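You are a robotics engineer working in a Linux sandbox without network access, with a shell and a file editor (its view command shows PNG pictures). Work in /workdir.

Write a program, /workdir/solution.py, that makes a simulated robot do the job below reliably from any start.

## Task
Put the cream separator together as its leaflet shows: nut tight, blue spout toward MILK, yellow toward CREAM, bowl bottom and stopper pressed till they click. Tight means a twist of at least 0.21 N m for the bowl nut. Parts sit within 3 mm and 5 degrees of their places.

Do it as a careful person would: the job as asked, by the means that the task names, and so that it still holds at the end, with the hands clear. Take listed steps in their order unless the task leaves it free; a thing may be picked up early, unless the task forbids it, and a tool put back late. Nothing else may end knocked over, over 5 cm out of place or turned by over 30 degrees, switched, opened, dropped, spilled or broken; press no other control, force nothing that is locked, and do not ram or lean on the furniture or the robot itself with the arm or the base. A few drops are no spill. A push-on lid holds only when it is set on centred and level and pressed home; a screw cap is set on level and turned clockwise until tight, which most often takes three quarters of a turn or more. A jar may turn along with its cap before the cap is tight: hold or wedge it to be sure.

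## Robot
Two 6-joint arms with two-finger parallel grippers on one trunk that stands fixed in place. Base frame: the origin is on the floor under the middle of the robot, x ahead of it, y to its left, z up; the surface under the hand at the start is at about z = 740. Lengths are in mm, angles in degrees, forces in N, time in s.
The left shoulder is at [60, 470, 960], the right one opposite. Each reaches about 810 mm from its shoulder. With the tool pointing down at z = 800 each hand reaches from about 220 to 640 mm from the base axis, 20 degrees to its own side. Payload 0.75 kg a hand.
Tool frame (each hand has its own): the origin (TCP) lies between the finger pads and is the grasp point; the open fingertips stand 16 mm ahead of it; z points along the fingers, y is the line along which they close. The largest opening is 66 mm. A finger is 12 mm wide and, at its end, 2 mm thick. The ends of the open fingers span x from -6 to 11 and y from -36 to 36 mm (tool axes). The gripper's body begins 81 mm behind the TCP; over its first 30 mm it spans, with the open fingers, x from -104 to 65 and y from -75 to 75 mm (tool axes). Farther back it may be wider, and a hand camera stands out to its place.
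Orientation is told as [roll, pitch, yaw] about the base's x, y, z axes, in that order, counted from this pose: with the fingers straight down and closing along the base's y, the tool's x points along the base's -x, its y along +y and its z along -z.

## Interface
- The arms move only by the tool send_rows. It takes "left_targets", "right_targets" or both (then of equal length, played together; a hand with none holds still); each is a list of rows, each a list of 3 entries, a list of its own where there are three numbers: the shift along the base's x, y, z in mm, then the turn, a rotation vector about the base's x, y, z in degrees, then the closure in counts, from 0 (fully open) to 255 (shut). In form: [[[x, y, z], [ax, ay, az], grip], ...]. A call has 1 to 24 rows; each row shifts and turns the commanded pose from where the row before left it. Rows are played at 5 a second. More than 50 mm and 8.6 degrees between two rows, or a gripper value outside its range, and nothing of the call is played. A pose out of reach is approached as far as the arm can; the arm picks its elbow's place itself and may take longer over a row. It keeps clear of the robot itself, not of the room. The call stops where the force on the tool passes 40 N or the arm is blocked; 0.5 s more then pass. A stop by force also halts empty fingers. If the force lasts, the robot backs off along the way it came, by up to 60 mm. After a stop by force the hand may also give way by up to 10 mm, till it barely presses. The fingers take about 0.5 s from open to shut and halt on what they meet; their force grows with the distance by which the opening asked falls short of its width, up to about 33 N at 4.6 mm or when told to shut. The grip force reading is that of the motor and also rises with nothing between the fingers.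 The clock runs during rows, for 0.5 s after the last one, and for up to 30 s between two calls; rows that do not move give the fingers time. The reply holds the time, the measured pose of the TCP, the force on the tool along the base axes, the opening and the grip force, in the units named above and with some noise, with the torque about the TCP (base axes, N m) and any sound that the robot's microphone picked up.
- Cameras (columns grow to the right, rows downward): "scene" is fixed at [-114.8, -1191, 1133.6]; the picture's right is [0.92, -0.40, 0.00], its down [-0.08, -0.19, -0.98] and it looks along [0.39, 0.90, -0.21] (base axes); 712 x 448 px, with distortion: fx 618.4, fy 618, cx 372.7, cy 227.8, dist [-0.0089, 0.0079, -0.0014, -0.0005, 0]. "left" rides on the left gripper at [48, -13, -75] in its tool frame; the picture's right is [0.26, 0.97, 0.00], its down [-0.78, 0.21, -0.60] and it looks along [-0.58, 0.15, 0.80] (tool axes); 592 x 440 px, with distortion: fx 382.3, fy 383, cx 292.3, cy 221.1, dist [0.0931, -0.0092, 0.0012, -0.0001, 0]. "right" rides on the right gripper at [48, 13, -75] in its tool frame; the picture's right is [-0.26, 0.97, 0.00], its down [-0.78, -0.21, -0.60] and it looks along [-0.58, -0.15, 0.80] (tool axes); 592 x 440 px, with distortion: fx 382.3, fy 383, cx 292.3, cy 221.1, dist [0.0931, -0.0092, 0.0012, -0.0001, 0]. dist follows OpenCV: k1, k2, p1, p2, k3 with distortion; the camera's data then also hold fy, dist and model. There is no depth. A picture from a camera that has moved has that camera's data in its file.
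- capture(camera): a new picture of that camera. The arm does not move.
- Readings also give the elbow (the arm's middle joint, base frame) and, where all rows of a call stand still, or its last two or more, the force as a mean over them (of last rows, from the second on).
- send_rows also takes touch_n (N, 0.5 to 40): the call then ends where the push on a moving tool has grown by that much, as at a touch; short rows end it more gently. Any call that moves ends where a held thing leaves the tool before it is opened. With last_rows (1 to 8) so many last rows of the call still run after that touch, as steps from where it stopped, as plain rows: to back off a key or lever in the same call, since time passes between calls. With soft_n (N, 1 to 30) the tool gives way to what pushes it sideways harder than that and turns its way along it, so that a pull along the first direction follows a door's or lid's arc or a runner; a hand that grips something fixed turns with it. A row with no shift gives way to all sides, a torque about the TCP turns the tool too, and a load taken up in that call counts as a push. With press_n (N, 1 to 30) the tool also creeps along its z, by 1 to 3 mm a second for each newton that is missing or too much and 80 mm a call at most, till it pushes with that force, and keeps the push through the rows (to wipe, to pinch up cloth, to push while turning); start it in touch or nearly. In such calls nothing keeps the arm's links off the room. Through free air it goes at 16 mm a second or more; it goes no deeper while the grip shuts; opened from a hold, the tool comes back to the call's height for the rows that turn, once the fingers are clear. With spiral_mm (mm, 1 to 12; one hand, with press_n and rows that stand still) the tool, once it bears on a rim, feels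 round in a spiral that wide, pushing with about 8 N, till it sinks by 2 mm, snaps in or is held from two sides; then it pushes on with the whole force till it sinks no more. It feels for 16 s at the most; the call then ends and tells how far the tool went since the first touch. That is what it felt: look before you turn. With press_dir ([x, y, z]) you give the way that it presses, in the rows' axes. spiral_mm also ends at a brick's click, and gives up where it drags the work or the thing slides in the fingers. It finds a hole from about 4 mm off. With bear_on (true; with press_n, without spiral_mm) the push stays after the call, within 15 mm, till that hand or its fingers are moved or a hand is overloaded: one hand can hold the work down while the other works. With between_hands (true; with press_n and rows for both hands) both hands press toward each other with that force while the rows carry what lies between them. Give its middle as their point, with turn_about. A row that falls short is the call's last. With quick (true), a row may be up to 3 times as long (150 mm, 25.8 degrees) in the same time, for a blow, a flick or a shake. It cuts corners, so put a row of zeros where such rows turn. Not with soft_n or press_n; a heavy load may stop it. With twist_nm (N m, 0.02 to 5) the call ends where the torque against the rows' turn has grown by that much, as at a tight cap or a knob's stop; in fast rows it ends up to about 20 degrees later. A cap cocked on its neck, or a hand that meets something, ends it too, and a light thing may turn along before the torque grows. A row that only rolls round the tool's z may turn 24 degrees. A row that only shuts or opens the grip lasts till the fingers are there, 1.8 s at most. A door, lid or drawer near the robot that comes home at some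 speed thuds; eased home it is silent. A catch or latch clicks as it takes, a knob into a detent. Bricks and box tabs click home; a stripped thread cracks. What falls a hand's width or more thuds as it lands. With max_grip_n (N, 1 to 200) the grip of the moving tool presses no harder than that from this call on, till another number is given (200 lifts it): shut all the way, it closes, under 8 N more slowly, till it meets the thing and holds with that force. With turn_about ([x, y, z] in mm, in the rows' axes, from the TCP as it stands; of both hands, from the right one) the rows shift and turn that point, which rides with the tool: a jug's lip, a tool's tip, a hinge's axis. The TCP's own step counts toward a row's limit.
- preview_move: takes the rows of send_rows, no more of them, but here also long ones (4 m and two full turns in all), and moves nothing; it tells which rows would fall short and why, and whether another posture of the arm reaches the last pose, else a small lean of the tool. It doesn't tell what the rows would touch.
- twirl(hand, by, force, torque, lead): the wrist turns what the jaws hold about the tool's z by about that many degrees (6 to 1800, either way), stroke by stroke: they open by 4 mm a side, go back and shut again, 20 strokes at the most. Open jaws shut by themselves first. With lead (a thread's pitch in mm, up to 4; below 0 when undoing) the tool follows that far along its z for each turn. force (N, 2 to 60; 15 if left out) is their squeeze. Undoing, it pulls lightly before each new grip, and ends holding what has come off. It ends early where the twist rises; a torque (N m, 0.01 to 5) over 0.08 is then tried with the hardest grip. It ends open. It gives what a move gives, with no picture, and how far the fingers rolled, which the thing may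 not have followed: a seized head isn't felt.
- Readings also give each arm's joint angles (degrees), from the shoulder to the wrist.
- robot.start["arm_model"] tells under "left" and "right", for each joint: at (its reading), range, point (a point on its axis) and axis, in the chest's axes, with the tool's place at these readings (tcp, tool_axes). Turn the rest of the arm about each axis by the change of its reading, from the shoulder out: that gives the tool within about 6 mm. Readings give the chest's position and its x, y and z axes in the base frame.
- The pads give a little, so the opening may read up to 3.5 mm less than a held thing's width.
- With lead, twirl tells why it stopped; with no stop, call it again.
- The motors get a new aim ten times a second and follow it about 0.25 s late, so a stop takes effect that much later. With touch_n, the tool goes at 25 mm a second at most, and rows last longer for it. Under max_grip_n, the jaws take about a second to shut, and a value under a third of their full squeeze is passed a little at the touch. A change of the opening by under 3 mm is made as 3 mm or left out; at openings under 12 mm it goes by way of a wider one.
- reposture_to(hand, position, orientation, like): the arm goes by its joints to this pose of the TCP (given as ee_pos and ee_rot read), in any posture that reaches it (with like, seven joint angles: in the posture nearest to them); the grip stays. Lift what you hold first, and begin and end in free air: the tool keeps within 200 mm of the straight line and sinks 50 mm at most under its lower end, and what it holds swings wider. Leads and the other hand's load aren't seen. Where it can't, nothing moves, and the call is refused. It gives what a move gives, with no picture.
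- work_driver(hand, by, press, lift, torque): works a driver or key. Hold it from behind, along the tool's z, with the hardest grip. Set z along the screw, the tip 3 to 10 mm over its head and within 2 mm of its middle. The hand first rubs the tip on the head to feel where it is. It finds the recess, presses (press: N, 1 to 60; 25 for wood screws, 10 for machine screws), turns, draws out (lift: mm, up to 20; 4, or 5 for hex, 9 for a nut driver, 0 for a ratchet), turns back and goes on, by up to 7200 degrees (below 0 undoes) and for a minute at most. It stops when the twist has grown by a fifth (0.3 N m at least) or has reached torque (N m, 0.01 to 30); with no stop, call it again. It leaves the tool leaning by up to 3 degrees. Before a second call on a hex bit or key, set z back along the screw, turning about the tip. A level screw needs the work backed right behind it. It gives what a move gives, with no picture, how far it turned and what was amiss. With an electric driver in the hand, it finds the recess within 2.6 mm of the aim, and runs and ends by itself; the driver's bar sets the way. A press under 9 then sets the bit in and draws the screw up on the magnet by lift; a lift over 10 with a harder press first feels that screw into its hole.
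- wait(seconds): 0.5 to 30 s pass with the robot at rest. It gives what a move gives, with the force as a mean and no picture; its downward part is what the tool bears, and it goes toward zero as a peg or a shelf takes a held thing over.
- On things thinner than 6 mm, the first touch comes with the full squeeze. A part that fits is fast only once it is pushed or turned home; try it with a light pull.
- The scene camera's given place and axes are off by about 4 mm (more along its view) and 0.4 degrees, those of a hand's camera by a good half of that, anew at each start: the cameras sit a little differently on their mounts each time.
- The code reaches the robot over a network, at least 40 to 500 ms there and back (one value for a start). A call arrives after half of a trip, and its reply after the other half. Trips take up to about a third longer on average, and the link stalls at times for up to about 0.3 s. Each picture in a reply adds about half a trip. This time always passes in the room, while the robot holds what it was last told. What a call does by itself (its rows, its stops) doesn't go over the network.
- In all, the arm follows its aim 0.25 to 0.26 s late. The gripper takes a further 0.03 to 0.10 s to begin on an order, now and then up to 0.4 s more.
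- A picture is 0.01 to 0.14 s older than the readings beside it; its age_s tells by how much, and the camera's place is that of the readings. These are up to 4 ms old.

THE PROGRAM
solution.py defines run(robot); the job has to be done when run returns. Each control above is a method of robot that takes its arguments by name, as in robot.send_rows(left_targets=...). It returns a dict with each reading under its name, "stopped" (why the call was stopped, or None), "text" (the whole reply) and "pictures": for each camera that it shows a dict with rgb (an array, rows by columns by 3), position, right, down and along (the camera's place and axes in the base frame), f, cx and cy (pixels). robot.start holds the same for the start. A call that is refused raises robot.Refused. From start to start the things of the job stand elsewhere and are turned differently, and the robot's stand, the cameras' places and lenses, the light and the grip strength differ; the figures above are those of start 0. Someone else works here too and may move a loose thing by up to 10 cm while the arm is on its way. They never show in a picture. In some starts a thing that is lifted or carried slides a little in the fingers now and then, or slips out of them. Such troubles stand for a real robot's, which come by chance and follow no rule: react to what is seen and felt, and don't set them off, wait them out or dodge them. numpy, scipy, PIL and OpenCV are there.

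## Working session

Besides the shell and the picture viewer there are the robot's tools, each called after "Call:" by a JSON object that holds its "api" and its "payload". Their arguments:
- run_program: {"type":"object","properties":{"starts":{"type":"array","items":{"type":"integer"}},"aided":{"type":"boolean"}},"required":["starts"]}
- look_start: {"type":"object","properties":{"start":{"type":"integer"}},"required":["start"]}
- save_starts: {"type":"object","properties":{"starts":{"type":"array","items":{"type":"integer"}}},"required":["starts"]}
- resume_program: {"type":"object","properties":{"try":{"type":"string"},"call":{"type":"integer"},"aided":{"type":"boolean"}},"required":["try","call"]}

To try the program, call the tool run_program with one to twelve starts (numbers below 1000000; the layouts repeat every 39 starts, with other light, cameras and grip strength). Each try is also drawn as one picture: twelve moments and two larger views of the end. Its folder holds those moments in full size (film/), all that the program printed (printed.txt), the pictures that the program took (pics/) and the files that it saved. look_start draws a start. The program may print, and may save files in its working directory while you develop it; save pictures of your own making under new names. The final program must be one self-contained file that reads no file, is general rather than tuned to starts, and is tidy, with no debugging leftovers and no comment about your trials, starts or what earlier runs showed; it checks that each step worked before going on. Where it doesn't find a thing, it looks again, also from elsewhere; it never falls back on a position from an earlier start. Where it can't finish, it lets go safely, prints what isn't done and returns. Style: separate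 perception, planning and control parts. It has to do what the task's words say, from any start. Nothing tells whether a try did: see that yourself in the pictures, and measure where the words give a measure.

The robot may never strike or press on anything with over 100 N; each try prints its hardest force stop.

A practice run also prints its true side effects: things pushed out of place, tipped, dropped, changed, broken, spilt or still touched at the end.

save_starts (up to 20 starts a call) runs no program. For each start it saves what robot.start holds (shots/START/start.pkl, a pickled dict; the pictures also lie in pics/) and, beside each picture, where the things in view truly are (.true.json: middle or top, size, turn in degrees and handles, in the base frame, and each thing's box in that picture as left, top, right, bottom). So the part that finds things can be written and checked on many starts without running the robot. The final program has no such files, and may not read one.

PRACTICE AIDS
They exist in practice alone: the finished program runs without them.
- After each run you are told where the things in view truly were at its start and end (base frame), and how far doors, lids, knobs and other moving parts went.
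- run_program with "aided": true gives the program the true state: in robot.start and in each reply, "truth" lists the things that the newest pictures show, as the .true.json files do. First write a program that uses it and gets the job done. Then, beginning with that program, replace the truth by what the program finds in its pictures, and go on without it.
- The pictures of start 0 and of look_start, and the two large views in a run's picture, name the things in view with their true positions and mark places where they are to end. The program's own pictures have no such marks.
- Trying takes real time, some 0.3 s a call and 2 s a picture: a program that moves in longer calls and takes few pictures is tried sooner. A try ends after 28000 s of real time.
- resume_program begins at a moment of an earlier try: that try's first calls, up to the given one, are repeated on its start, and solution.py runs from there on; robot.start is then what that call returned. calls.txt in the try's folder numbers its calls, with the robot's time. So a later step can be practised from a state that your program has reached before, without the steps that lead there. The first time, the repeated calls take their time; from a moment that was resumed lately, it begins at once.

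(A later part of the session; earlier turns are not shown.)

```bash
cd /workdir; cat src/30_planning.py
```

```text
# ======================================================================================
# Planning: grips, views and routes
# ======================================================================================

@dataclass(frozen=True)
class Grip:
    """How a part is taken: by its wall at a radius, or (radius 0) across its axis.

    The fingertips go down to the height tip and the fingers' middle crosses the part at the height middle.
    The hand comes in with the opening wide, finds the part to measure width, and lets go with narrow.
    It may lean by the tilts, and stand askew to a lying part by up to skew, in degrees.
    Where tip is above middle, the hand comes from the part's foot.
    """
    radius: float
    tip: float
    middle: float
    width: float
    wide: float
    narrow: float
    tilts: tuple = (0, 5, -5, 10, -10, 15, -15, 20, -20, 25, 30, 35, 40, 45, 50, 55)
    skew: float = 0


GRIPS = {
    "bottom": Grip(0, 42, 54, 19.8, 44, 36),
    "ring": Grip(40.85, 1.2, 3.5, 5.1, 22, 13),
    "disc": Grip(0, 15.8, 19, 27, 48, 38),
    "hood": Grip(0, 55.5, 60.5, 36, 56, 48),
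    "nut": Grip(0, 3.5, 8.5, 31.6, 52, 44),
    "blue": Grip(47.7, 59.4, 62.7, 3.8, 22, 10),
    "yellow": Grip(47.7, 47, 50.5, 3.8, 22, 12),
    "chamber": Grip(0, 21, 30, 55.2, 66, 66),
    "float": Grip(0, 12, 18, 11.8, 32, 20),
    "can": Grip(0, 18.5, 24, 22, 35, 30, (0, 5, -5, 10, -10, 15)),
    "stopper": Grip(0, 4.5, KNOB, 18.4, 34, 30, (40, 45, 50, 55, 60, 65, 70, 80, 90, 100, 110, 120)),
}
BY_THE_FOOT = Grip(53.2, 12, 4, 3.4, 20, 14, (0, 15, -15, 30, -30, 45))
SPARE_GRIPS = {
    "bottom": [Grip(0, 42, 54, 19.8, 44, 36, (65, 75, 85))],
    "blue": [Grip(47.7, 60.5, 63, 3.8, 11, 10), BY_THE_FOOT],
    "yellow": [BY_THE_FOOT],
    "can": [Grip(63.65, 60, 70, 2.5, 24, 14)],
    "stopper": [Grip(0, 4.5, 54, 8, 24, 20, (90, 105, 115, 125)),
                Grip(0, 4.5, 34, 8, 24, 20, (55, 65, 75, 90)),
                Grip(0, 4.5, 44, 8, 33, 20, (60, 75, 90, 105, 115, 125), 45),
                Grip(0, 4.5, 83, 18.4, 29, 30, (55, 65, 75, 90, 105, 115, 125), 30)],
}

TURNS = np.arange(0, 360, 10) * DEG
FROM_NOZZLE = np.array([0, 15, -15, 30, -30, 45, -45, 90, -90, 135, -135, 180]) * DEG
APPROACH = 60.0


@dataclass(eq=False)
class Hold:
    """The hand's pose on a part."""
    cost: float
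    hand: np.ndarray
    grip: Grip


@cache
def holds(kind):
    ways = [(grip, tilt * DEG) for grip in [GRIPS[kind], *SPARE_GRIPS.get(kind, ())] for tilt in grip.tilts]
    if kind == "stopper":
        return [Hold(abs(tilt / DEG - 50) / 30 if grip is GRIPS[kind] else 2 + abs(tilt / DEG - 90) / 30,
                     shift(z=grip.middle) @ pointing_down(0, tilt) @ turn(2, roll) @ shift(z=grip.tip), grip)
                for grip, tilt in ways for roll in (0, np.pi)]
    found = []
    for grip, tilt in ways:
        depth = min((abs(grip.middle - grip.tip) - 3.0 * abs(np.sin(tilt))) / np.cos(tilt), 14)
        facing = turn(0, np.pi * (grip.tip > grip.middle)) @ pointing_down(0, tilt)
        for side in (1, -1) if grip.radius else (0,):
            hand = shift(0, side * grip.radius, grip.middle) @ facing @ shift(z=depth)
            cost = abs(tilt) / (25 * DEG) + (tilt / (20 * DEG)) ** 2 + 6 * (grip is not GRIPS[kind])
            for angle in FROM_NOZZLE if SHAPES[kind].boxes else [0]:
                found.append(Hold(cost + min(abs(angle) / (35 * DEG), 1) ** 2,
                                  turn(2, angle - side * np.pi / 2) @ hand, grip))
    return found


def hold_turns(kind, at):
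    """The turns about a part's axis that leave a hold the same hold, and bring the hand from above."""
    if SHAPES[kind].boxes:
        return np.eye(4)[None]
    return turn(2, np.arange(0, 360, 5) * DEG if at[2, 2] > 0.5 else heading(at[2, :2]) + np.pi + steps(30, 5) * DEG)


@cache
def hand_points(opening):
    """Points over the fingers, the camera and the gripper's body, and the room that each needs about it."""
    levels = np.array([0, 0.04, 0.08, 0.13, 0.2, 0.3, 0.4, 0.55, 0.7, 0.85, 1, 1.25])[:, None, None]
    fingers = np.concatenate([tip + (root - tip) * levels for tip, root in finger_corners(opening)])
    fingers = np.concatenate([fingers, (fingers + np.roll(fingers, 1, axis=1)) / 2]).reshape(-1, 3)
    rail = twist_grid([-27, -5, 17], np.linspace(-69, 69, 8), [-94, -116])[:, :3]
    housing = twist_grid(np.linspace(-101, -45, 4), [-17, 0, 17], [-114, -132, -148])[:, :3]
    camera = twist_grid([35, 50], [-14, 0, 14], -99)[:, :3]
    wrist = twist_grid(z=[-145, -168, -192, -216])[:, :3]
    groups = fingers, rail, housing, camera, wrist
    return np.vstack(groups), np.repeat([0.0, 8, 8, 14, 44], [len(group) for group in groups])


@cache
def part_points(kind):
    return np.vstack([SHAPES[kind].points] + [box.points for box in SHAPES[kind].boxes])


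def resting(kind, at):
    """The pose in which a part rests on the table when it is set down from this one."""
    if kind != "stopper":
        return pose(np.r_[at[:2, 3], TABLE], aimed(at, UP))
    if at[2, 3] < TABLE + 20 and abs(at[2, 2]) < 0.2:
        return at
    return pose(np.r_[at[:2, 3], TABLE + 10.5], aimed(at, unit(at[:3, 2] * [1, 1, 0] + [1e-6, 0, 0])))


ON_ITS_SIDE = shift(z=TABLE + 54.9) @ turn(1, np.pi / 2) @ turn(2, np.array([66, -66]) * DEG)


def lifted(hand, at, height):
    """The hand's pose once it has lifted a part from a pose: straight up, or a lying one partly towards the wrist."""
    way = UP - hand[..., :3, 2] * (at[2, 2] < 0.5)
    moved = hand.copy()
    moved[..., :3, 3] += height * way / way[..., 2:]
    return moved


def strain(model, q):
    """The cost of postures: high near a joint's end and with the forearm rolled, infinite out of reach."""
    room = model.room(q) / DEG
    cost = np.maximum(1 - room / 22, 0) ** 2 * 3 + np.nan_to_num(q[..., 3] / (75 * DEG)) ** 2
    return np.where(room > 4, cost + np.nan_to_num(q[..., 5] / (200 * DEG)) ** 2, np.inf)


def cheapest(costs, extra):
    """The index and total of the least cost, where extra(index) is worked out only while it can matter."""
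    best, least = None, np.inf
    for index in np.argsort(costs):
        if costs[index] >= least:
            break
        total = costs[index] + extra(index)
        if total < least:
            best, least = index, total
    return best, least


def squeeze(gap, least, ample):
    """The cost of passing something by this gap."""
    return np.inf if gap < least else 3 * max(1 - (gap - least) / (ample - least), 0) ** 2


def closely(gap):
    """What a gap counts as where the fingers are meant to come close."""
    return np.minimum(5.5 + 4 * gap, gap + 8)


@dataclass(eq=False)
class Goal:
    """Where a part is to go, from how far above it comes down, and by how much it is turned clockwise there."""
    pose: np.ndarray
    above: float
    sweep: float = 0.0


@dataclass
class Carry:
    """One arm's way to take a part to a goal: the hand's poses on the part as it lies and as it ends."""
    cost: float
    side: str
    grip: Grip
    pick: np.ndarray
    place: np.ndarray


class Planner:
    """Plans among a set of things. A load is a held part's kind and its pose in the hand frame."""

    def __init__(self, cameras, things):
        self.cameras = cameras
        self.things = list(things)
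        self.ends = {}

    def changed(self, without=(), added=()):
        return Planner(self.cameras, [thing for thing in self.things if thing not in without] + list(added))

    def gaps(self, side, q, opening, load=None, close=()):
        """For each posture, the least distance of arm and load from anything. The close things may come nearer."""
        model = self.cameras[side].model
        points, needs = hand_points(round(opening))
        if load is not None:
            carried = apply(load[1], part_points(load[0]))
            points, needs = np.vstack([points, carried]), np.r_[needs, np.zeros(len(carried))]
        forearm = apply(model.frames(q)[3], twist_grid(z=-np.arange(40, 280, 40))[:, :3])
        points = np.concatenate([apply(model.hand_pose(q), points), forearm], axis=1)
        needs = np.r_[needs, np.full(forearm.shape[1], 40.0)]
        x, y, z = np.moveaxis(points, -1, 0)
        gaps = np.minimum(closely(z - TABLE) if close else z - TABLE, np.maximum(x - 175, z - 836))
        gaps = np.minimum(gaps, np.maximum(np.hypot(x - model.shoulder[0], np.abs(y) - abs(model.shoulder[1])) - 95,
                                           z - 1010))
        for thing in self.things:
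            middle = apply(thing.pose, np.array([0, 0, thing.shape.height / 2]))
            reach = np.hypot(thing.shape.radius, thing.shape.height / 2) + 40 + needs
            near = ((points - middle) ** 2).sum(axis=-1) < reach ** 2
            if near.any():
                distance = thing.shape.distance(apply(inverse(thing.pose), points[near]))
                gaps[near] = np.minimum(gaps[near], closely(distance) if thing in close else distance)
        return (gaps - needs).min(axis=1)

    def _best_turn(self, side, part, hands, costs, moves, opening, close):
        """The cheapest of these poses of the hand on a part, where the hand also makes the moves from it."""
        model = self.cameras[side].model
        q = model.joints(np.stack([move(part @ hands) for move in moves], axis=1))
        smooth = np.abs(np.diff(q, axis=1)).max(axis=(1, 2)) < 60 * DEG
        costs = np.where(smooth, costs + strain(model, q).max(axis=1), np.inf)
        index, cost = cheapest(costs, lambda k: squeeze(self.gaps(side, q[k], opening, close=close).min(), 4, 9))
        return (None if index is None else hands[index]), cost

    def _skewed(self, stopper, grip):
        """Turns of a hold on a lying stopper, and their costs: the closing fingers swing it square to them."""
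        middle = shift(*apply(stopper.pose, grip.middle * UP))

        def room(poses):
            points = apply(poses, part_points("stopper"))
            return np.array([other.shape.distance(apply(inverse(other.pose), points)).min()
                             for other in self.things if other is not stopper])

        turns, costs, needed = [], [], np.minimum(room(stopper.pose) - 1.5, 3)
        for skew in steps(grip.skew, 15) * DEG:
            swung = about(middle, skew * np.array([0.5, 1])) @ stopper.pose
            if (room(swung) > needed).all():
                turns.append(inverse(stopper.pose) @ swung[1] @ hold_turns("stopper", stopper.pose))
                costs.append(np.full(len(turns[-1]), abs(skew) / (30 * DEG)))
        return np.concatenate(turns), np.concatenate(costs)

    def rise(self, thing):
        """How far a thing has to be lifted: off the table, or clear of the stack."""
        if thing.placed or thing.lowest < TABLE + 35:
            return 25.0
        top = max(other.place[2] + other.shape.height for other in self.things if other.placed)
        return max(top + 14 - thing.lowest, 25)

    def pick(self, side, thing, hold):
        turns, costs = hold_turns(thing.kind, thing.pose), 0
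        if hold.grip.skew:
            turns, costs = self._skewed(thing, hold.grip)
        moves = [lambda hand: lifted(hand, thing.pose, self.rise(thing) - 5)]
        moves += [lambda hand, back=back: hand @ shift(z=-back) for back in (0, 15, 35, APPROACH)]
        close = [thing] + [other for other in self.things if other.kind == "rest" and thing.kind == "ring"
                           or other.placed and thing.place[2] > TABLE + 40]
        return self._best_turn(side, thing.pose, turns @ hold.hand, costs, moves, hold.grip.wide, close)

    def place(self, side, kind, goal, hold):
        moves = [lambda hand, up=up: shift(z=up * goal.above) @ hand for up in (1, 0.6, 0.3, 0)]
        turned = about(goal.pose, -goal.sweep / 2)
        moves += [lambda hand: turned @ hand @ shift(z=-20), lambda hand: turned @ turned @ hand @ shift(z=-45)]
        moves += [lambda hand: turned @ turned @ hand] if goal.sweep else []
        close = [thing for thing in self.things if thing.placed] + [Thing(kind, goal.pose, None)]
        hands = hold_turns(kind, goal.pose) @ hold.hand
        return self._best_turn(side, goal.pose, hands, 0, moves, hold.grip.narrow, close)

    def carry(self, thing, goal):
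        """The best way for one arm to take the thing to the goal, or None."""
        options = list(itertools.product(HANDS, holds(thing.kind)))
        rest = self.changed(without=[thing])
        if thing not in self.things:
            self.things.append(thing)
        plan = {thing: lambda side, hold: self.pick(side, thing, hold),
                goal: lambda side, hold: rest.place(side, thing.kind, goal, hold)}
        carries = {}

        def extra(index):
            side, hold = options[index]
            for end in sorted(plan, key=lambda end: (end, side, hold) not in self.ends):
                if (end, side, hold) not in self.ends:
                    self.ends[end, side, hold] = plan[end](side, hold)
                if self.ends[end, side, hold][0] is None:
                    return np.inf
            (pick, pick_cost), (place, place_cost) = (self.ends[end, side, hold] for end in plan)
            carries[index] = Carry(hold.cost + pick_cost + place_cost, side, hold.grip, pick, place)
            return pick_cost + place_cost

        return carries.get(cheapest([hold.cost for _, hold in options], extra)[0])

    def pick_cost(self, thing):
        """The cost of the best way to take the thing at all."""
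        sides, ways = zip(*itertools.product(HANDS, holds(thing.kind)))
        return cheapest([hold.cost for hold in ways], lambda k: self.pick(sides[k], thing, ways[k])[1])[1]

    def free_spots(self, thing, area, on_side=False):
        """Poses in which the thing could be set down within the area's outline, well clear of all else."""
        x, y = (np.arange(low, high, 30.0) for low, high in zip(area.min(axis=(0, 1)), area.max(axis=(0, 1))))
        places = [np.r_[p, TABLE] for p in itertools.product(x, y) if cv2.pointPolygonTest(area, p, False) > 0]
        rests = ON_ITS_SIDE if on_side else [resting(thing.kind, thing.pose)]
        centred = [shift(*-apply(rest, thing.shape.height / 2 * UP)[:2], -TABLE) @ rest for rest in rests]
        turns = TURNS[::3] if thing.shape.boxes or thing.kind == "stopper" else np.zeros(1)
        turned = (turn(2, turns)[:, None] @ centred).reshape(-1, 4, 4)
        spots = (np.array([pose(place) for place in places])[:, None] @ turned).reshape(-1, 4, 4)
        points, room = apply(spots, part_points(thing.kind)), np.full(len(spots), np.inf)
        for other in self.things:
            if other is not thing:
                room = np.minimum(room, other.shape.distance(apply(inverse(other.pose), points)).min(axis=1))
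                room[np.linalg.norm((spots[:, :3, 3] - other.place)[:, :2], axis=1) < other.shape.girth] = 0
        return spots[room > 22], room[room > 22]

    def _ease(self, side, kind, poses):
        """A quick guess, with nothing in the way, at the cost of taking hold of a part at each of these poses."""
        model = self.cameras[side].model
        hands = np.array([hold.hand for hold in holds(kind)])
        costs = np.array([hold.cost for hold in holds(kind)])
        if kind == "stopper":
            poses = poses @ turn(2, np.arctan2(poses[:, 2, 1], poses[:, 2, 0]) + np.pi)
        elif SHAPES[kind].boxes:
            hands, costs = hands[costs < 6], costs[costs < 6]
        else:
            hands, costs = (turn(2, TURNS[::3])[:, None] @ hands).reshape(-1, 4, 4), np.tile(costs, len(TURNS[::3]))
        return (strain(model, model.joints(poses[:, None] @ hands @ shift(z=-APPROACH))) + costs).min(axis=1)

    def _ease_with(self, kind, poses, other_end):
        """The same for either arm, with the best of the holds for which the plan at the carry's other end works."""
        ease = np.full(len(poses), np.inf)
        for side in HANDS:
            model, costs = self.cameras[side].model, [hold.cost + other_end(side, hold)[1] for hold in holds(kind)]
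            for index in np.argsort(costs)[:min(np.isfinite(costs).sum(), 120):2]:
                hands = poses @ holds(kind)[index].hand
                clear = apply(hands, hand_points(20)[0][::5])[..., 2].min(axis=1) > TABLE + 25
                strains = strain(model, model.joints(np.stack([hands, hands @ shift(z=-APPROACH)]))).max(axis=0)
                ease = np.minimum(ease, np.where(clear, costs[index] + strains, np.inf))
        return ease

    def relay(self, thing, goal, area, later, on_side=False):
        """The best spot to set a thing down, from where it can go to the goal by the later planner.

        With on_side, a fallen spout is laid so that its lip can be reached.
        Returns the cost of both ways, the spot and the carry to it; or None.
        """
        spots, room = self.changed(added=later.things).free_spots(thing, area, on_side)
        if on_side:
            guess = (self._ease_with(thing.kind, spots, lambda side, hold: self.pick(side, thing, hold))
                     + self._ease_with(thing.kind, spots, lambda side, hold: later.place(side, thing.kind, goal, hold)))
        else:
            ease = {side: self._ease(side, thing.kind, spots) for side in HANDS}
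            first = [ease[side] + self._ease(side, thing.kind, thing.pose[None]) for side in HANDS]
            second = [ease[side] + (self._ease(side, thing.kind, goal.pose[None]) if thing.kind != "stopper" else 0)
                      for side in HANDS]
            guess = np.minimum(*first) + np.minimum(*second)
        guess += 2 * np.maximum(1 - room / 90, 0) + np.linalg.norm(spots[:, :3, 3] - thing.place, axis=1) / 600
        later, found = later.changed(without=[thing]), []
        for attempt in range(14):
            index = guess.argmin()
            if not np.isfinite(guess[index]) or (found and attempt > 3):
                break
            spot, moved = Goal(spots[index], 35), Thing(thing.kind, spots[index], None)
            unlike = np.linalg.norm((spots - spot.pose)[:, :3] * [40, 40, 40, 1], axis=(1, 2))
            guess += 2.5 * np.exp(-(unlike / 70) ** 2)
            onward = later.carry(moved, goal)
            later.things.remove(moved)
            there = onward and self.carry(thing, spot)
            if there:
                found.append((there.cost + onward.cost, spot, there))
        return min(found, key=lambda option: option[0], default=None)

    def refuge(self, side, held, in_hand, grip, area):
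        """A spot where a held thing can be set down as it is held, and the hand's pose on it there."""
        hand = inverse(in_hand)
        hold = Hold(0, turn(2, -heading(hand[:3, 2]) * (held.kind == "stopper")) @ hand, grip)
        spots, room = self.free_spots(held, area, grip is BY_THE_FOOT)
        costs = np.linalg.norm(spots[:, :3, 3] - held.place, axis=1) / 100 - np.minimum(room, 60) / 20
        spots, places = np.concatenate([spots, shift(z=7) @ spots]), {}

        def extra(index):
            places[index], cost = self.place(side, held.kind, Goal(spots[index], 35), hold)
            return cost

        index, _ = cheapest(np.r_[costs, costs + 8], extra)
        if index is None:
            raise Trouble("there is no spot to set the part down")
        return Goal(spots[index], 35), places[index]

    def stroke(self, nut):
        """The side, the hand's pose on the nut and the clockwise sweep from it of the best stroke for screwing."""
        options = []
        for side, hold in itertools.product(HANDS, holds("nut")):
            model, hands = self.cameras[side].model, turn(2, -np.r_[TURNS, TURNS]) @ hold.hand
            q = model.joints(nut.pose @ hands)
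            costs = np.maximum(strain(model, q), strain(model, model.joints(nut.pose @ hands @ shift(z=-45))))
            costs[1:] += np.where(np.abs(np.diff(q, axis=0)).max(axis=1) < 25 * DEG, 0, np.inf)
            options += [(hold.cost + costs[k:k + count + 1].max() + 20 / count, side, hands[k], TURNS[count],
                         q[k:k + count + 1:2]) for k in range(len(TURNS)) for count in (18, 14, 10, 6)]
        close = [thing for thing in self.things if thing.placed]
        index, _ = cheapest([option[0] for option in options], lambda k: squeeze(
            self.gaps(options[k][1], options[k][4], GRIPS["nut"].narrow, close=close).min(), 4, 9))
        if index is None:
            raise Trouble("no arm can turn the nut")
        return options[index][1:4]

    def poke(self, top, close, yaws=TURNS, onward=np.eye(4)):
        """The side and pose in which the shut fingers come down on a point and can make the onward move from it."""
        options = []
        for side, tilt in itertools.product(HANDS, np.arange(-40, 75, 5) * DEG):
            model = self.cameras[side].model
            hands = pose(top) @ pointing_down(yaws, tilt) @ shift(x=-4 * np.sign(tilt))
            q = model.joints(np.stack([hands, shift(z=35) @ hands, onward @ hands], axis=1))
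            costs = np.where(np.abs(q[:, 2] - q[:, 0]).max(axis=1) < 90 * DEG, strain(model, q).max(axis=1), np.inf)
            costs += min(abs(tilt) / (15 * DEG), abs(tilt) / (45 * DEG) + 2) ** 2
            options += zip(costs, [side] * len(q), hands, q)
        others = self.changed(without=close)

        def extra(index):
            _, side, _, q = options[index]
            return (squeeze(self.gaps(side, q[:2], 0, close=close).min(), 2, 7)
                    + squeeze(others.gaps(side, q, 0).min(), 6, 14))

        index, _ = cheapest([option[0] for option in options], extra)
        if index is None:
            raise Trouble("no arm can bring its fingers there")
        return options[index][1:3]

    def swivel(self, spout, angle):
        """The side, and the hand's poses along an arc on which the shut fingers push a nozzle round by an angle."""
        way = np.sign(angle) * np.arange(0, 20, 0.1) * DEG
        beside = apply(spout.pose @ turn(2, -way[150]), np.array([90, 0, spout.shape.height - 28]))
        side, hand = self.poke(beside, [spout], onward=about(spout.pose, angle + way[80]))
        points = apply(inverse(spout.pose) @ about(spout.pose, way) @ hand, hand_points(0)[0])
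        sweep = angle + way[(spout.shape.distance(points).min(axis=1) < 0).argmax()]
        return side, about(spout.pose, np.linspace(0, sweep, int(abs(sweep) / (2.5 * DEG)) + 2)) @ hand

    def route(self, side, start, end, opening, load=None):
        """Postures that lead from start to end clear of everything: the shortest way through a net of postures."""
        model, ends = self.cameras[side].model, np.array([start, end])
        hands, tight = model.hand_pose(ends), self.gaps(side, ends, opening, load)

        def margins(q):
            away = np.linalg.norm(model.hand_pose(q)[:, None, :3, 3] - hands[:, :3, 3], axis=2)
            return self.gaps(side, q, opening, load) - np.minimum((tight + 0.25 * away - 2).min(axis=1), 24)

        scatter = np.random.default_rng(0)
        vias = np.vstack([
            [self._raised(model, hand, lift, tuck) for hand in hands for lift in (30, 70, 130) for tuck in (1, 0.8)],
            start + (end - start) * scatter.uniform(-0.1, 1.1, (250, 1))
            + scatter.normal([0, -10, -5, 0, 0, 0], [10, 20, 20, 5, 20, 5], (250, 6)) * DEG])
        vias = vias[model.room(vias) > 4 * DEG]
        nodes = np.vstack([ends, vias[margins(vias) > 0]])
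        ways = (nodes[:, None] - nodes) * [3, 3, 2, 1, 1, 0.7]
        costs, checked = np.linalg.norm(ways, axis=2) + 0.2, set()
        while len(checked) < 1500:
            onward, path = dijkstra(costs, indices=1, return_predecessors=True)[1], [0]
            while path[-1] != 1 and onward[0] >= 0:
                path.append(onward[path[-1]])
            legs = [leg for leg in zip(path, path[1:]) if leg not in checked]
            if not legs:
                break
            for a, b in legs:
                q = np.linspace(nodes[a], nodes[b], int(np.abs(ways[a, b]).max() / (4 * DEG)) + 2)
                costs[a, b] = costs[b, a] = costs[a, b] + 4 * squeeze(margins(q).min(), -10, 0)
                checked |= {(a, b), (b, a)}
        if legs or path[-1] != 1:
            raise Trouble(f"the {side} arm has no clear way")
        return nodes[path[1:]]

    @staticmethod
    def _raised(model, hand, lift, tuck):
        """The posture with the hand raised, and drawn in as far as asked or needed."""
        wrist = apply(hand, np.array([0, 0, -model.tool - FINGERTIPS[2, 3]])) - model.shoulder
        height = wrist[2] + lift
        out = np.hypot(*wrist[:2])
        farthest = np.sqrt(max(max(np.linalg.norm(wrist), 575) ** 2 - height ** 2, 0))
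        scale = min(max(tuck, min(270 / out, 1)), farthest / out)
        return model.joints(shift(*(wrist[:2] * (scale - 1)), height - wrist[2]) @ hand)

    def view(self, postures, point, distance, shun=(), side_on=UP):
        """The side and posture for a good look at a point, near the arms' postures and away from shunned places."""
        options = []
        for side, start in postures.items():
            camera = self.cameras[side]
            lens = camera.mount[:3, 3]
            ray = unit([-10, 0, 0] - lens)
            facing = inverse(aimed(np.eye(4), -ray))
            slants = np.array([np.eye(4)] + [turn(2, a) @ turn(1, s * DEG) for a in TURNS[::4] for s in (15, 30, 50)])
            frames = (pose(point) @ slants @ shift(z=distance))[:, None] @ turn(2, TURNS[::2])
            frames = frames.reshape(-1, 4, 4)
            q = camera.model.joints(frames @ facing @ pose(-lens))
            costs = strain(camera.model, q) + 12 * (1 - frames[:, :3, 2] @ side_on)
            costs += 0.3 * np.abs(q - start).sum(axis=1)
            for place in shun:
                costs += 3 * np.exp(-((frames[:, :3, 3] - place) ** 2).sum(axis=1) / 90 ** 2)
            options += [(cost, side, posture, frame[:3, 3]) for cost, posture, frame in zip(costs, q, frames)
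                        if np.isfinite(cost)]
        patch = point + np.vstack([circle_points(25, 0, 8), np.zeros(3)])

        def extra(index):
            _, side, q, eye = options[index]
            hidden = np.zeros(len(patch), bool)
            for thing in self.things:
                local = inverse(thing.pose)
                if 20 < np.linalg.norm((thing.place - point)[:2]) < 200:
                    hidden |= thing.shape.hides(apply(local, patch), apply(local, eye))
            return 5 * hidden.mean() + squeeze(self.gaps(side, q[None], 66)[0], 15, 30)

        index, _ = cheapest([option[0] for option in options], extra)
        return None if index is None else options[index][1:3]
```

```bash
cd /workdir; cat src/60_skills.py
```

```text
# ======================================================================================
# Control: moving about and looking
# ======================================================================================

class Explorer:
    """Both arms with their cameras, and what they know of the table. One arm works at a time."""

    SURVEY = {"right": ((330, -520), (570, -500), (570, -290), (330, -310), (330, -100), (570, -90)),
              "left": ((330, 260), (600, 300), (540, 170), (570, 0), (330, 50))}

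    def __init__(self, robot):
        self.link = Link(robot)
        self.arms = {side: Arm(self.link, side) for side in HANDS}
        self.cameras = {side: Camera(arm.model, robot.start["pictures"][side], arm.read_pose())
                        for side, arm in self.arms.items()}
        self.scene = Scene(list(self.cameras.values()))
        self.side = "left"
        self.load = None

    @property
    def arm(self):
        return self.arms[self.side]

    @property
    def planner(self):
        return Planner(self.cameras, self.scene.things + self.scene.fixtures)

    def travel(self, q):
        arm = self.arm
        arm.refresh()
        if np.isnan(q).any():
            raise Trouble(f"the {self.side} arm can't reach there")
        arm.swing(self.planner.route(self.side, arm.q, q, arm.opening, self.load))

    def go_to(self, hand):
        self.travel(self.arm.model.joints(hand))

    def open_up(self):
        """Opens the fingers as wide as there is room for, which clears the camera's view."""
        arm, planner = self.arm, self.planner
        for opening in np.arange(arm.FULL_OPENING, arm.opening + 3, -8):
            if planner.gaps(self.side, arm.q[None], opening)[0] > 7:
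                return arm.set_opening(opening)

    def park(self):
        shoulder = self.arm.model.shoulder
        outwards = 15 * DEG * np.sign(shoulder[1])
        self.go_to(pose(shoulder + [250, 250 * outwards, 10], pointing_down(outwards)))

    def use(self, side):
        """Takes the other arm out of the way first."""
        if side != self.side:
            self.park()
            self.side = side

    def picture(self):
        data = self.link.call("capture", camera=self.side)["pictures"][self.side]
        return Picture.read(self.cameras[self.side], data, self.arm.opening)

    def look(self):
        picture = self.picture()
        self.scene.update(picture)
        return picture

    def go_see(self, point, distance, sides=HANDS, shun=(), side_on=UP):
        """Takes a camera to where it shows the point; False if there is no such place."""
        postures = {side: self.arms[side].q for side in sides}
        view = self.planner.view(postures, point, distance, shun, side_on)
        if view is not None:
            self.use(view[0])
            self.travel(view[1])
            self.open_up()
        return view is not None

    def survey(self):
        """Looks over the table, which also calibrates cameras and arms. Returns the pictures."""
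        self.scene.fixtures = [Thing("leaflet", shift(600, y, TABLE), None) for y in (-430, 0, 430)]
        pictures = []
        for side, spots in self.SURVEY.items():
            own = [self.picture() for spot in spots if self.go_see(np.r_[spot, TABLE], 310, [side])]
            self.cameras[side].find_mount(own)
            pictures += own
        self.scene.survey(pictures)
        return pictures

    def search(self, kinds, views):
        """Looks from place after place until no thing of these kinds is missing. Returns the pictures."""
        pictures = []
        for done in range(views):
            if not set(kinds) & set(self.scene.missing()):
                break
            spot = self.scene.likeliest_spot()
            note("search", missing=self.scene.missing(), spot=spot)
            if self.go_see(spot, (270, 220)[done % 2], shun=[picture.eye[:3, 3] for picture in pictures]):
                pictures.append(self.look())
                note("searched", missing=self.scene.missing(), draw=(pictures[-1], [(t.shape, t.pose) for t in self.scene.things if t.shown_in(pictures[-1])]))
                for kind in self.scene.lost(kinds):
                    if (lead := self.scene.trace(kind, pictures[-1:])) is not None:
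                        self.look_round(kind, lead, pictures[-1:])
            for kind in self.scene.lost(kinds) if done == 1 else ():
                self.look_round(kind, self.scene.summit(), [])
            self.scene.rule_out(spot)
        return pictures

    def look_round(self, kind, point, pictures):
        """Looks at a point, or where a lost part then seems to be, from side after side until two pictures agree."""
        views = 4
        while self.scene.lost([kind]) and len(pictures) < views:
            if not self.go_see(point, 220, shun=[picture.eye[:3, 3] for picture in pictures]):
                break
            pictures.append(self.look())
            if self.scene.lost([kind]) and (lead := self.scene.trace(kind, pictures[-4:])) is not None:
                point, views = lead, min(max(views, len(pictures) + 2), 6)

    def find_nozzle(self, thing):
        """Looks at a thing until it is plain which way it points."""
        eyes = []
        while thing.turn_unknown and len(eyes) < 4 and self.go_see(thing.place + 30 * UP, 280, shun=eyes):
            eyes.append(self.look().eye[:3, 3])
            note("nozzle", votes=thing.votes.max())


# ======================================================================================
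# Control: taking, lowering and letting go
# ======================================================================================

class Handler(Explorer):
    """Handles parts. The load is the held part's kind and its pose in the hand frame."""

    PUSHES = (8, 14, 19, 23, 27, 31, 35, 39)

    def __init__(self, robot):
        super().__init__(robot)
        self.grip = None
        self.clear_height = 0.0

    @property
    def load_pose(self):
        return self.arm.pose @ self.load[1]

    @property
    def foot(self):
        return self.load[1][:3, 3]

    @property
    def height(self):
        return self.load_pose[2, 3] - TABLE

    def hand_for(self, at):
        return at @ inverse(self.load[1])

    def _set_load(self, load):
        self.load, self.scene.in_hand = load, load and load[0]

    def _feels_load(self):
        return -4 < self.arm.opening - self.grip.width < 2.5 and self.arm.opening > 0.25 * self.grip.width

    def grasp(self, thing, carry):
        self.use(carry.side)
        arm, self.grip = self.arm, carry.grip
        self.go_to(thing.pose @ carry.pick @ shift(z=-APPROACH))
        self.open_up()
        thing = self._sight_before_grip(thing)
        arm.set_opening(carry.grip.wide)
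        arm.line(thing.pose @ carry.pick @ shift(z=-24))
        thing = self._sight_before_grip(thing, sure=True)
        goal = thing.pose @ carry.pick
        for back in (12, 5):
            arm.line(goal @ shift(z=-back))
        arm.settle(goal, across=1.3)
        note("at grip", miss=difference(arm.pose, goal))
        self.scene.remove(thing)
        self._set_load((thing.kind, inverse(arm.pose) @ thing.pose))
        self.clear_height = thing.place[2] + self.planner.rise(thing) - TABLE
        arm.set_opening(0)
        note("closed", miss=difference(arm.pose, goal), opening=arm.opening, width=carry.grip.width, f=arm.force)
        if not self._feels_load():
            raise Trouble(f"the fingers closed to {arm.opening:.1f} mm")
        in_hand = inverse(carry.place) if thing.kind == "stopper" else inverse(arm.pose) @ thing.pose
        self._set_load((thing.kind, in_hand))

    def take(self, thing, carry):
        self.grasp(thing, carry)
        self.lift_clear()
        self.inspect()

    def _sight_before_grip(self, thing, sure=False):
        planned, picture = thing.pose, self.look()
        note("before grip", there=thing in self.scene.things, fresh=thing.shown_in(picture), s=thing.sightings and thing.sightings[-1].support, share=thing.sightings and thing.sightings[-1].share, off=difference(thing.pose, planned), votes=thing.votes.max(), draw=(picture, [(thing.shape, thing.pose)]))
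        if thing.shown_in(picture):
            thing = self.scene.renew(thing)
        elif not sure or thing not in self.scene.things:
            self.scene.remove(thing)
            self.scene.suspect(thing.place)
            raise Trouble("the part isn't where it was")
        if np.linalg.norm(difference(thing.pose, planned)[3:]) > 10 * DEG:
            raise Trouble("the part points another way than it seemed to")
        return thing

    def inspect(self):
        """Finds how the load lies in the hand, and refines the scene with the same picture. False if it isn't seen."""
        picture, (kind, in_hand) = self.picture(), self.load
        if not self._feels_load():
            raise Trouble("the part has left the fingers")
        held = Thing(kind, self.arm.model.hand_pose(picture.q) @ in_hand, None)
        seen = find_held(picture, held, [thing for thing in self.scene.things if thing.placed])
        if seen:
            self._set_load((kind, seen.in_hand))
            self.scene.update(picture, [Thing(kind, seen.pose, None)])
        return bool(seen)

    def sink(self, at, near=0.7):
        """Lowers the load until it is near a pose, or something bears it. Returns how far above that it stays."""
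        tries = 0
        while tries < 2 and (above := self.load_pose[2, 3] - at[2, 3]) > near:
            self.arm.line(self.hand_for(shift(z=max(above - 8, 0) - 1) @ at), step=4, free=False)
            note("in", miss=difference(self.load_pose, at), f=self.arm.force)
            tries = tries + 1 if above - (self.load_pose[2, 3] - at[2, 3]) < 1 else 0
        return self.load_pose[2, 3] - at[2, 3]

    def lift_clear(self):
        """Draws the load up, off what it stood on."""
        hand, at, way = self.arm.pose, self.load_pose, self.clear_height - self.height
        for z in np.linspace(0, way, int(way // 27) + 2)[1:] if way > 3 else ():
            self.arm.line(lifted(hand, at, z), step=9, free=False)

    def let_go(self):
        arm = self.arm
        arm.relax()
        arm.set_opening(self.grip.narrow)
        self._set_load(None)
        self.back_off()

    def back_off(self):
        arm = self.arm
        hand = arm.pose
        for back in (8, 20, 45):
            arm.retreat(hand @ shift(z=-back))
        self.open_up()

    def set_down(self, spot, place):
        """Sets the load on the table, with the hand about at the pose place on it."""
        kind, hand = self.load[0], spot.pose @ place

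        def aim():
            turned = spot.pose if SHAPES[kind].boxes else aimed(hand @ self.load[1], spot.pose[:3, 2])
            return pose(spot.pose[:3, 3], turned)

        self.go_to(self.hand_for(shift(z=spot.above) @ aim()))
        self.clear_height = self.height
        self.inspect()
        self.arm.line(self.hand_for(shift(z=14) @ aim()))
        self.arm.line(self.hand_for(shift(z=5) @ aim()))
        if self.sink(aim()) > 7:
            raise Trouble("something lies where the part was to be set down")
        thing = Thing.on_table(kind, self.load_pose)
        thing.pose = aimed(self.load_pose, thing.pose[:3, 2])
        self.let_go()
        self.scene.things.append(thing)
        if not thing.shown_in(self.look()):
            self.scene.remove(thing)
            self.scene.suspect(thing.place)

    def press(self, point, lowest):
        """Pushes a point of the hand frame down harder and harder until it clicks, but not below lowest."""
        arm = self.arm
        for force in self.PUSHES:
            if self.link.clicked or arm.force[2] > 33 or apply(arm.pose, point)[2] < lowest:
                break
            arm.push(-force * UP, point)
            note("push", F=force, z=apply(arm.pose, point)[2] - TABLE, f=arm.force)
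        arm.relax()


# ======================================================================================
# Control: the assembly
# ======================================================================================

class Assembler(Handler):
    """Works through the leaflet's steps."""

    PITCH = 1.8
    TIGHT = 0.21
    AMPLE = 1.5 * TIGHT

    def __init__(self, robot):
        super().__init__(robot)
        self.base = self.milk = self.area = None
        self.topmost = None
        self.attempt = 0

    # ---------------------------------------------------------------- finding out

    def prepare(self):
        pictures = self.survey()
        pictures += self.search(["base"], 8)
        for base in self.scene.all_of("base"):
            pictures += [self.picture() for side in HANDS[::-1] if self.go_see(base.place, 290, [side])]
            self.scene.survey(pictures)
        if not self.scene.all_of("base"):
            raise Trouble("the separator's base isn't to be seen")
        self.base = self.scene.all_of("base")[0]
        self.base.placed = True
        self.scene.fixtures = [find_leaflet(self.base, pictures)]
        pictures += self.search(KINDS, 14)
        self.scene.fixtures += [Thing("rest", pose(np.r_[ring.place[:2], TABLE]), None)
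                                for ring in self.scene.all_of("ring")]
        self.area = self.scene.outline()
        self.milk = self.read_label(pictures)

    def read_label(self, pictures):
        """The way that the label points to MILK, if need be from a look at one side of the base after another."""
        sides = list(turn(2, np.array([205, 155, 180, 90, 270, 0]) * DEG)[:, :3, 0])
        while (milk := milk_heading(self.base, pictures)) is None:
            if not sides:
                raise Trouble("the label on the base can't be read")
            outwards = sides.pop(0)
            if self.go_see(self.base.place + 50 * outwards + 25 * UP, 210, side_on=unit(outwards + 0.9 * UP)):
                pictures.append(self.look())
        return milk

    def candidates(self, step):
        """The loose things that would do for a step."""
        loose = self.scene.loose(step.kind)
        if step.kind != "disc" or not loose:
            return loose
        if "disc" in self.scene.missing():
            brass = [disc for disc in loose if disc.paleness < 0.35]
        else:
            brass = [min(loose, key=lambda disc: disc.paleness)]
        return [disc for disc in loose if (disc in brass) == ("brass" in step.name)]

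    def on_stack(self, kind):
        return [thing for thing in self.scene.all_of(kind) if thing.placed][-1]

    def seat(self, step, give=0.0):
        """The pose of a step's part at home on the part that it fits onto, and by give nearer the base's axis."""
        off = (self.on_stack(step.onto).place - self.base.place)[:2]
        return shift(*unit(off) * max(np.linalg.norm(off) - give, 0)) @ seat_of(step, self.base, self.milk)

    # ---------------------------------------------------------------- fetching

    def fetch(self, step):
< truncated lines 346-474 >
...n_nut(self, nut, sweep, **options):
        """Turns the hand about the nut's axis, clockwise, and follows the thread."""
        arm = self.arm
        angles = np.linspace(0, sweep, int(abs(sweep) / (8 * DEG)) + 2)[1:]
        poses = about(nut.pose, -angles) @ arm.pose
        poses[:, 2, 3] -= self.PITCH * np.maximum(angles, 0) / (2 * np.pi)
        arm.follow(arm.model.joints(poses), free=sweep < 0, **options)

    def nip_up(self, nut, idle):
        """Turns by small steps, which bound the twist. Returns the twist that the nut has borne twice.

        The fingers slide over the knurls, so the twist that they pass on rises and falls.
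        """
        twists = [0.0]
        while len(twists) < 2 or (len(twists) < 16 and sorted(twists)[-2] < self.AMPLE):
            self.turn_nut(nut, 4 * DEG)
            twists.append(self.arm.twist - idle)
        note("nip", twists=np.array(twists), idle=idle)
        return sorted(twists)[-2]

    def tighten(self, step):
        """Screws the nut down stroke by stroke, and nips it up."""
        nut, seat = self.find_seated(step, self.picture()) or self.sight_seated(step), self.seat(step)
        if nut is None:
            raise Trouble("the nut doesn't show on its thread")

        def raise_to(z):
            nut.pose = shift(z=np.clip(z - seat[2, 3], 0, step.thread)) @ seat

        raise_to(nut.place[2])
        side, hand, sweep = self.planner.stroke(nut)
        note("stroke", side=side, sweep=sweep / DEG, tilt=np.arccos(-hand[2, 2]) / DEG)
        self.use(side)
        arm, self.grip = self.arm, GRIPS["nut"]
        self.go_to(nut.pose @ hand @ shift(z=-45))
        arm.set_opening(self.grip.narrow)
        arm.line(nut.pose @ hand @ shift(z=-15))
        snug, idle, nips = False, [0.06], []
        for _ in range(int(9 * 2 * np.pi / sweep) + 6):
            arm.settle(nut.pose @ hand, across=1.2, up=1.2)
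            seen = self.find_seated(step, self.picture())
            if seen is not None:
                raise_to((seen.place[2] + nut.place[2]) / 2)
            arm.set_opening(0)
            if not self._feels_load():
                raise Trouble(f"the fingers closed to {arm.opening:.1f} mm")
            start = heading(arm.pose[:3, 1])
            if snug:
                nips.append(self.nip_up(nut, np.percentile(idle, 40)))
                if nips[-1] >= self.AMPLE or sum(nip > 1.15 * self.TIGHT for nip in nips) >= 3:
                    return self.let_go()
                snug = nips[-1] > 0.5 * self.TIGHT
            else:
                try:
                    self.turn_nut(nut, sweep, twist_nm=0.18)
                    idle.append(arm.twist)
                    snug = nut.place[2] < seat[2, 3] + 0.3
                except Stopped:
                    snug = True
                note("turned", twist=arm.twist, snug=snug, f=arm.force, z=nut.place[2] - TABLE)
            turned = wrap(start - heading(arm.pose[:3, 1]) - sweep / 2) + sweep / 2
            raise_to(nut.place[2] - self.PITCH * turned / (2 * np.pi))
            arm.relax()
            arm.set_opening(self.grip.narrow)
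            self.turn_nut(nut, -turned)
        raise Trouble("the nut doesn't get tight")

    # ---------------------------------------------------------------- the job

    def reach_down(self, side, hand):
        """Brings the shut fingers down to just above a pose."""
        self.use(side)
        self.arm.set_opening(0)
        self.go_to(shift(z=35) @ hand)
        self.arm.line(shift(z=12) @ hand)
        self.arm.settle(shift(z=4) @ hand)

    def withdraw(self, hand):
        for z in (10, 35):
            self.arm.retreat(shift(z=z) @ hand, free=z > 10)
        self.open_up()

    def press_home(self, thing):
        """Presses on the top of a part on the stack with the shut fingers."""
        top = apply(thing.pose, thing.shape.height * UP)
        side, hand = self.planner.poke(top, [self.topmost])
        self.reach_down(side, hand)
        self.arm.line(shift(z=-2) @ hand, step=4, free=False)
        note("poked", z=self.arm.pose[2, 3] - TABLE, miss=difference(self.arm.pose, hand), f=self.arm.force)
        self.press(apply(inverse(hand), top), top[2] - 8)
        self.withdraw(hand)

    def nudge_ring(self, ring, seat):
        """Pushes the low side of a ring that hangs on the boss inwards, so that its high side slips off that."""
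        low = heading(ring.pose[:3, 2])
        inwards = -np.array([np.cos(low), np.sin(low), 0])
        foot = max(ring.place[2] - ring.shape.radius * np.sin(lean(ring.pose)), seat[2, 3])
        way = 11 + max((seat[:3, 3] - ring.place) @ inwards, 0)
        beside = np.r_[seat[:2, 3], foot + 1.5] - (ring.shape.radius - 0.5 + way) * inwards
        close = [self.base, self.on_stack("bottom"), self.topmost]
        side, hand = self.planner.poke(beside, close, low + np.array([90, -90]) * DEG)
        self.reach_down(side, hand)
        self.arm.settle(hand)
        for inside in (way - 5, way, 0):
            self.arm.line(pose(inside * inwards) @ hand, step=4, free=False)
            note("nudge", miss=difference(self.arm.pose, pose(inside * inwards) @ hand), low=low / DEG, f=self.arm.force)
        self.withdraw(hand)

    def put_on(self, step):
        self.make_room(step)
        self.insert(step, *self.fetch(step))
        if step.clicks and step.onto == "base":
            self.press(self.foot, TABLE + step.seat - 3)
        if step.thread:
            self.arm.push(-4 * UP, self.foot)
            self.turn_nut(Thing(step.kind, aimed(self.load_pose, UP), None), 60 * DEG)
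        try:
            self.let_go()
        finally:
            self.stack(step)

    def stack(self, step):
        """Enters a step's part in the scene as standing in its seat."""
        self.topmost = Thing(step.kind, self.seat(step), spread(1, 1, 0.5))
        self.topmost.placed = True
        self.scene.things.append(self.topmost)

    def finish(self, step):
        """Tightens or presses home a part that is on the stack, and checks by sight that it sits in its place."""
        if step.thread:
            self.tighten(step)
        seat, thing = self.seat(step), self.sight_seated(step)
        if thing and step.clicks and not self.link.clicked:
            self.press_home(thing)
            if not self.link.clicked:
                raise Trouble("the part doesn't click")
            thing = self.sight_seated(step)
        for _ in range(4):
            if thing and step.kind == "ring" and not is_down(thing, seat):
                self.nudge_ring(thing, seat)
                thing = self.sight_seated(step)
        if not thing or not is_down(thing, seat):
            raise Trouble("the part doesn't show in its seat")
        if step.play:
            note("misfit", share=misfit(thing, seat_of(step, self.base, self.milk)), off=difference(thing.pose, seat_of(step, self.base, self.milk)))
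            if not self.sits_well(step, thing):
                raise Trouble("the part stands askew in its seat")
            self.topmost.pose = pose(np.r_[thing.place[:2], seat[2, 3]], aimed(thing.pose, UP))

    def sits_well(self, step, thing):
        """At first, leaves a good margin for what comes on top. The float can also stray within its chamber."""
        allowed = min(0.75 + 0.05 * self.attempt, 0.9) if step.play else np.inf
        seats = [seat_of(step, self.base, self.milk)] + [self.seat(step)] * (step.kind == "float")
        return is_down(thing, self.seat(step)) and all(misfit(thing, seat) < allowed for seat in seats)

    def free_hand(self):
        """Sets down what the hand holds, or else opens it, and takes it away from things."""
        arm = self.arm
        arm.relax()
        if self.load and self._feels_load():
            self.lift_clear()
            self.inspect()
            held = Thing(self.load[0], self.load_pose, None)
            return self.set_down(*self.planner.refuge(self.side, held, self.load[1], self.grip, self.area))
        self.drop_load()

    def drop_load(self):
        arm = self.arm
        if self.load:
            self.scene.suspect(self.load_pose[:3, 3])
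        self._set_load(None)
        if arm.opening < arm.FULL_OPENING - 2:
            arm.set_opening(max(arm.opening, self.grip.narrow))
            self.back_off()

    def recover(self, step):
        """After a trouble: frees the hand and finds out whether the step's part has stayed on the stack."""
        over_seat = self.load and np.linalg.norm((self.load_pose[:3, 3] - self.base.place)[:2]) < 45
        try:
            self.free_hand()
        except Trouble as trouble:
            print(f"{step.name}: {trouble}")
            self.drop_load()
        if self.topmost is None and over_seat and step.kind in self.scene.missing():
            self.stack(step)
        if self.topmost is not None:
            thing = self.sight_seated(step)
            if not (thing and (self.sits_well(step, thing) or step.clicks or step.thread or step.kind == "ring")):
                self.scene.things.remove(self.topmost)
                self.topmost = None
                if thing:
                    self.scene.add_loose(thing)
                else:
                    self.scene.suspect(self.base.place)

    def do(self, step):
        self.topmost, self.attempt = None, 0
        self.link.heard.clear()
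        while self.attempt < 10:
            try:
                if self.attempt:
                    self.recover(step)
                if self.topmost is None:
                    self.put_on(step)
                return self.finish(step)
            except Trouble as trouble:
                print(f"{step.name}: {trouble}")
                note("TROUBLE", why=str(trouble))
                self.attempt += 4 if isinstance(trouble, Impasse) else 1
        raise Trouble(f"gave up on the {step.name}")

    # ---------------------------------------------------------------- the last check

    def sight_stack(self):
        """Looks at the stack from each nozzle's side. The hidden float is taken to have moved with its chamber."""
        pictures = []
        for outwards in turn(2, self.milk + np.array([0, np.pi]))[:, :3, 0]:
            if self.go_see(self.base.place + 60 * outwards + 150 * UP, 280, side_on=unit(outwards + UP)):
                pictures.append(self.look())
        before = self.on_stack("chamber").place
        for kind in ("blue", "yellow", "chamber", "can"):
            thing = self.on_stack(kind)
            at = find_in_stack(pictures, thing, [other for other in self.scene.things if other is not thing])
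            if at is None:
                raise Trouble(f"the {STEP_OF[kind].name} doesn't show in its seat")
            thing.pose = at
        self.on_stack("float").pose = pose(self.on_stack("chamber").place - before) @ self.on_stack("float").pose
        self.on_stack("stopper").pose = self.seat(STEP_OF["stopper"])
        note("checked", draw=(pictures[0], [(t.shape, t.pose) for t in self.scene.things if t.kind in ("blue", "yellow", "can")]))
        note("checked2", draw=(pictures[-1], [(t.shape, t.pose) for t in self.scene.things if t.kind in ("blue", "yellow", "can")]))

    def turn_spout(self, spout, angle):
        side, hands = self.planner.swivel(spout, angle)
        note("swivel", side=side, angle=angle / DEG, tilt=np.arccos(-hands[0][2, 2]) / DEG, hand=hands[0][:3, 2])
        self.reach_down(side, hands[0])
        self.arm.follow(self.arm.model.joints(hands), free=False)
        note("swivelled", miss=difference(self.arm.pose, hands[-1]), f=self.arm.force)
        clear = about(spout.pose, -np.sign(angle) * 7 * DEG) @ hands[-1]
        self.arm.line(clear, step=5, free=False)
        self.withdraw(clear)

    def centre_stack(self):
        """Slides the can towards the axis, and a little beyond. The parts under it follow within their play."""
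        step, chamber, can = STEP_OF["can"], self.on_stack("chamber"), self.on_stack("can")
        way = (self.base.place - (chamber.place + self.on_stack("float").place) / 2)[:2]
        carry = self.planner.carry(can, Goal(can.pose, 0))
        if carry is None:
            raise Trouble("no arm can take hold of the can")
        self.scene.things.remove(can)
        self.scene.add_loose(Thing("can", can.pose, None))
        try:
            self.grasp(self.scene.loose("can")[0], carry)
            self.inspect()
            for beyond in (1.2, 0):
                place = np.r_[chamber.place[:2] + way + beyond * unit(way), TABLE + step.seat + step.drop]
                self.arm.settle(self.hand_for(pose(place, aimed(self.load_pose, UP))), self.foot, across=0.6, up=2)
                note("centred", at=self.load_pose[:3, 3] - self.base.place, aim=place - self.base.place, f=self.arm.force)
        finally:
            self.let_go()
            self.scene.things = [thing for thing in self.scene.things if thing.kind != "can"] + [can]

    def trim(self):
        """Checks the parts with play once more, since pressing may have shifted or turned them, and sets them right."""
        for done in range(8):
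            try:
                self.sight_stack()
                misses = {step: difference(self.on_stack(step.kind).pose, seat_of(step, self.base, self.milk))
                          for step in STEPS if step.play}
                note("misses", **{step.kind: miss[[0, 1, 5]] / [1, 1, DEG] for step, miss in misses.items()})
                shifted = max(np.hypot(*miss[:2]) for miss in misses.values()) / 3
                spout = max((STEP_OF["blue"], STEP_OF["yellow"]), key=lambda step: abs(misses[step][5]))
                turned = abs(misses[spout][5]) / (5 * DEG)
                if max(shifted, turned) < min(0.78 + 0.03 * done, 0.9):
                    return
                if turned > shifted:
                    self.turn_spout(self.on_stack(spout.kind), -misses[spout][5])
                else:
                    self.centre_stack()
            except Trouble as trouble:
                print(f"last check: {trouble}")
                note("TROUBLE", why=str(trouble))
                self.drop_load()
        raise Trouble("the parts don't all stand true in their seats")

    def stand_back(self):
        """Lets go of everything and takes both hands away."""
        for action in (self.free_hand, self.drop_load, self.park):
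            try:
                action()
            except Trouble as trouble:
                print(f"while standing back: {trouble}")


def run(robot):
    assembler = Assembler(robot)
    left = [step.name for step in STEPS] + ["last check"]
    try:
        assembler.prepare()
        for step in STEPS:
            assembler.do(step)
            left.pop(0)
        assembler.trim()
        left.pop(0)
    except Exception as trouble:
        print(trouble)
        note("FAULT", why=traceback.format_exc())
    assembler.stand_back()
    print("Not done: " + ", ".join(left) if left else "The separator is put together.")
```

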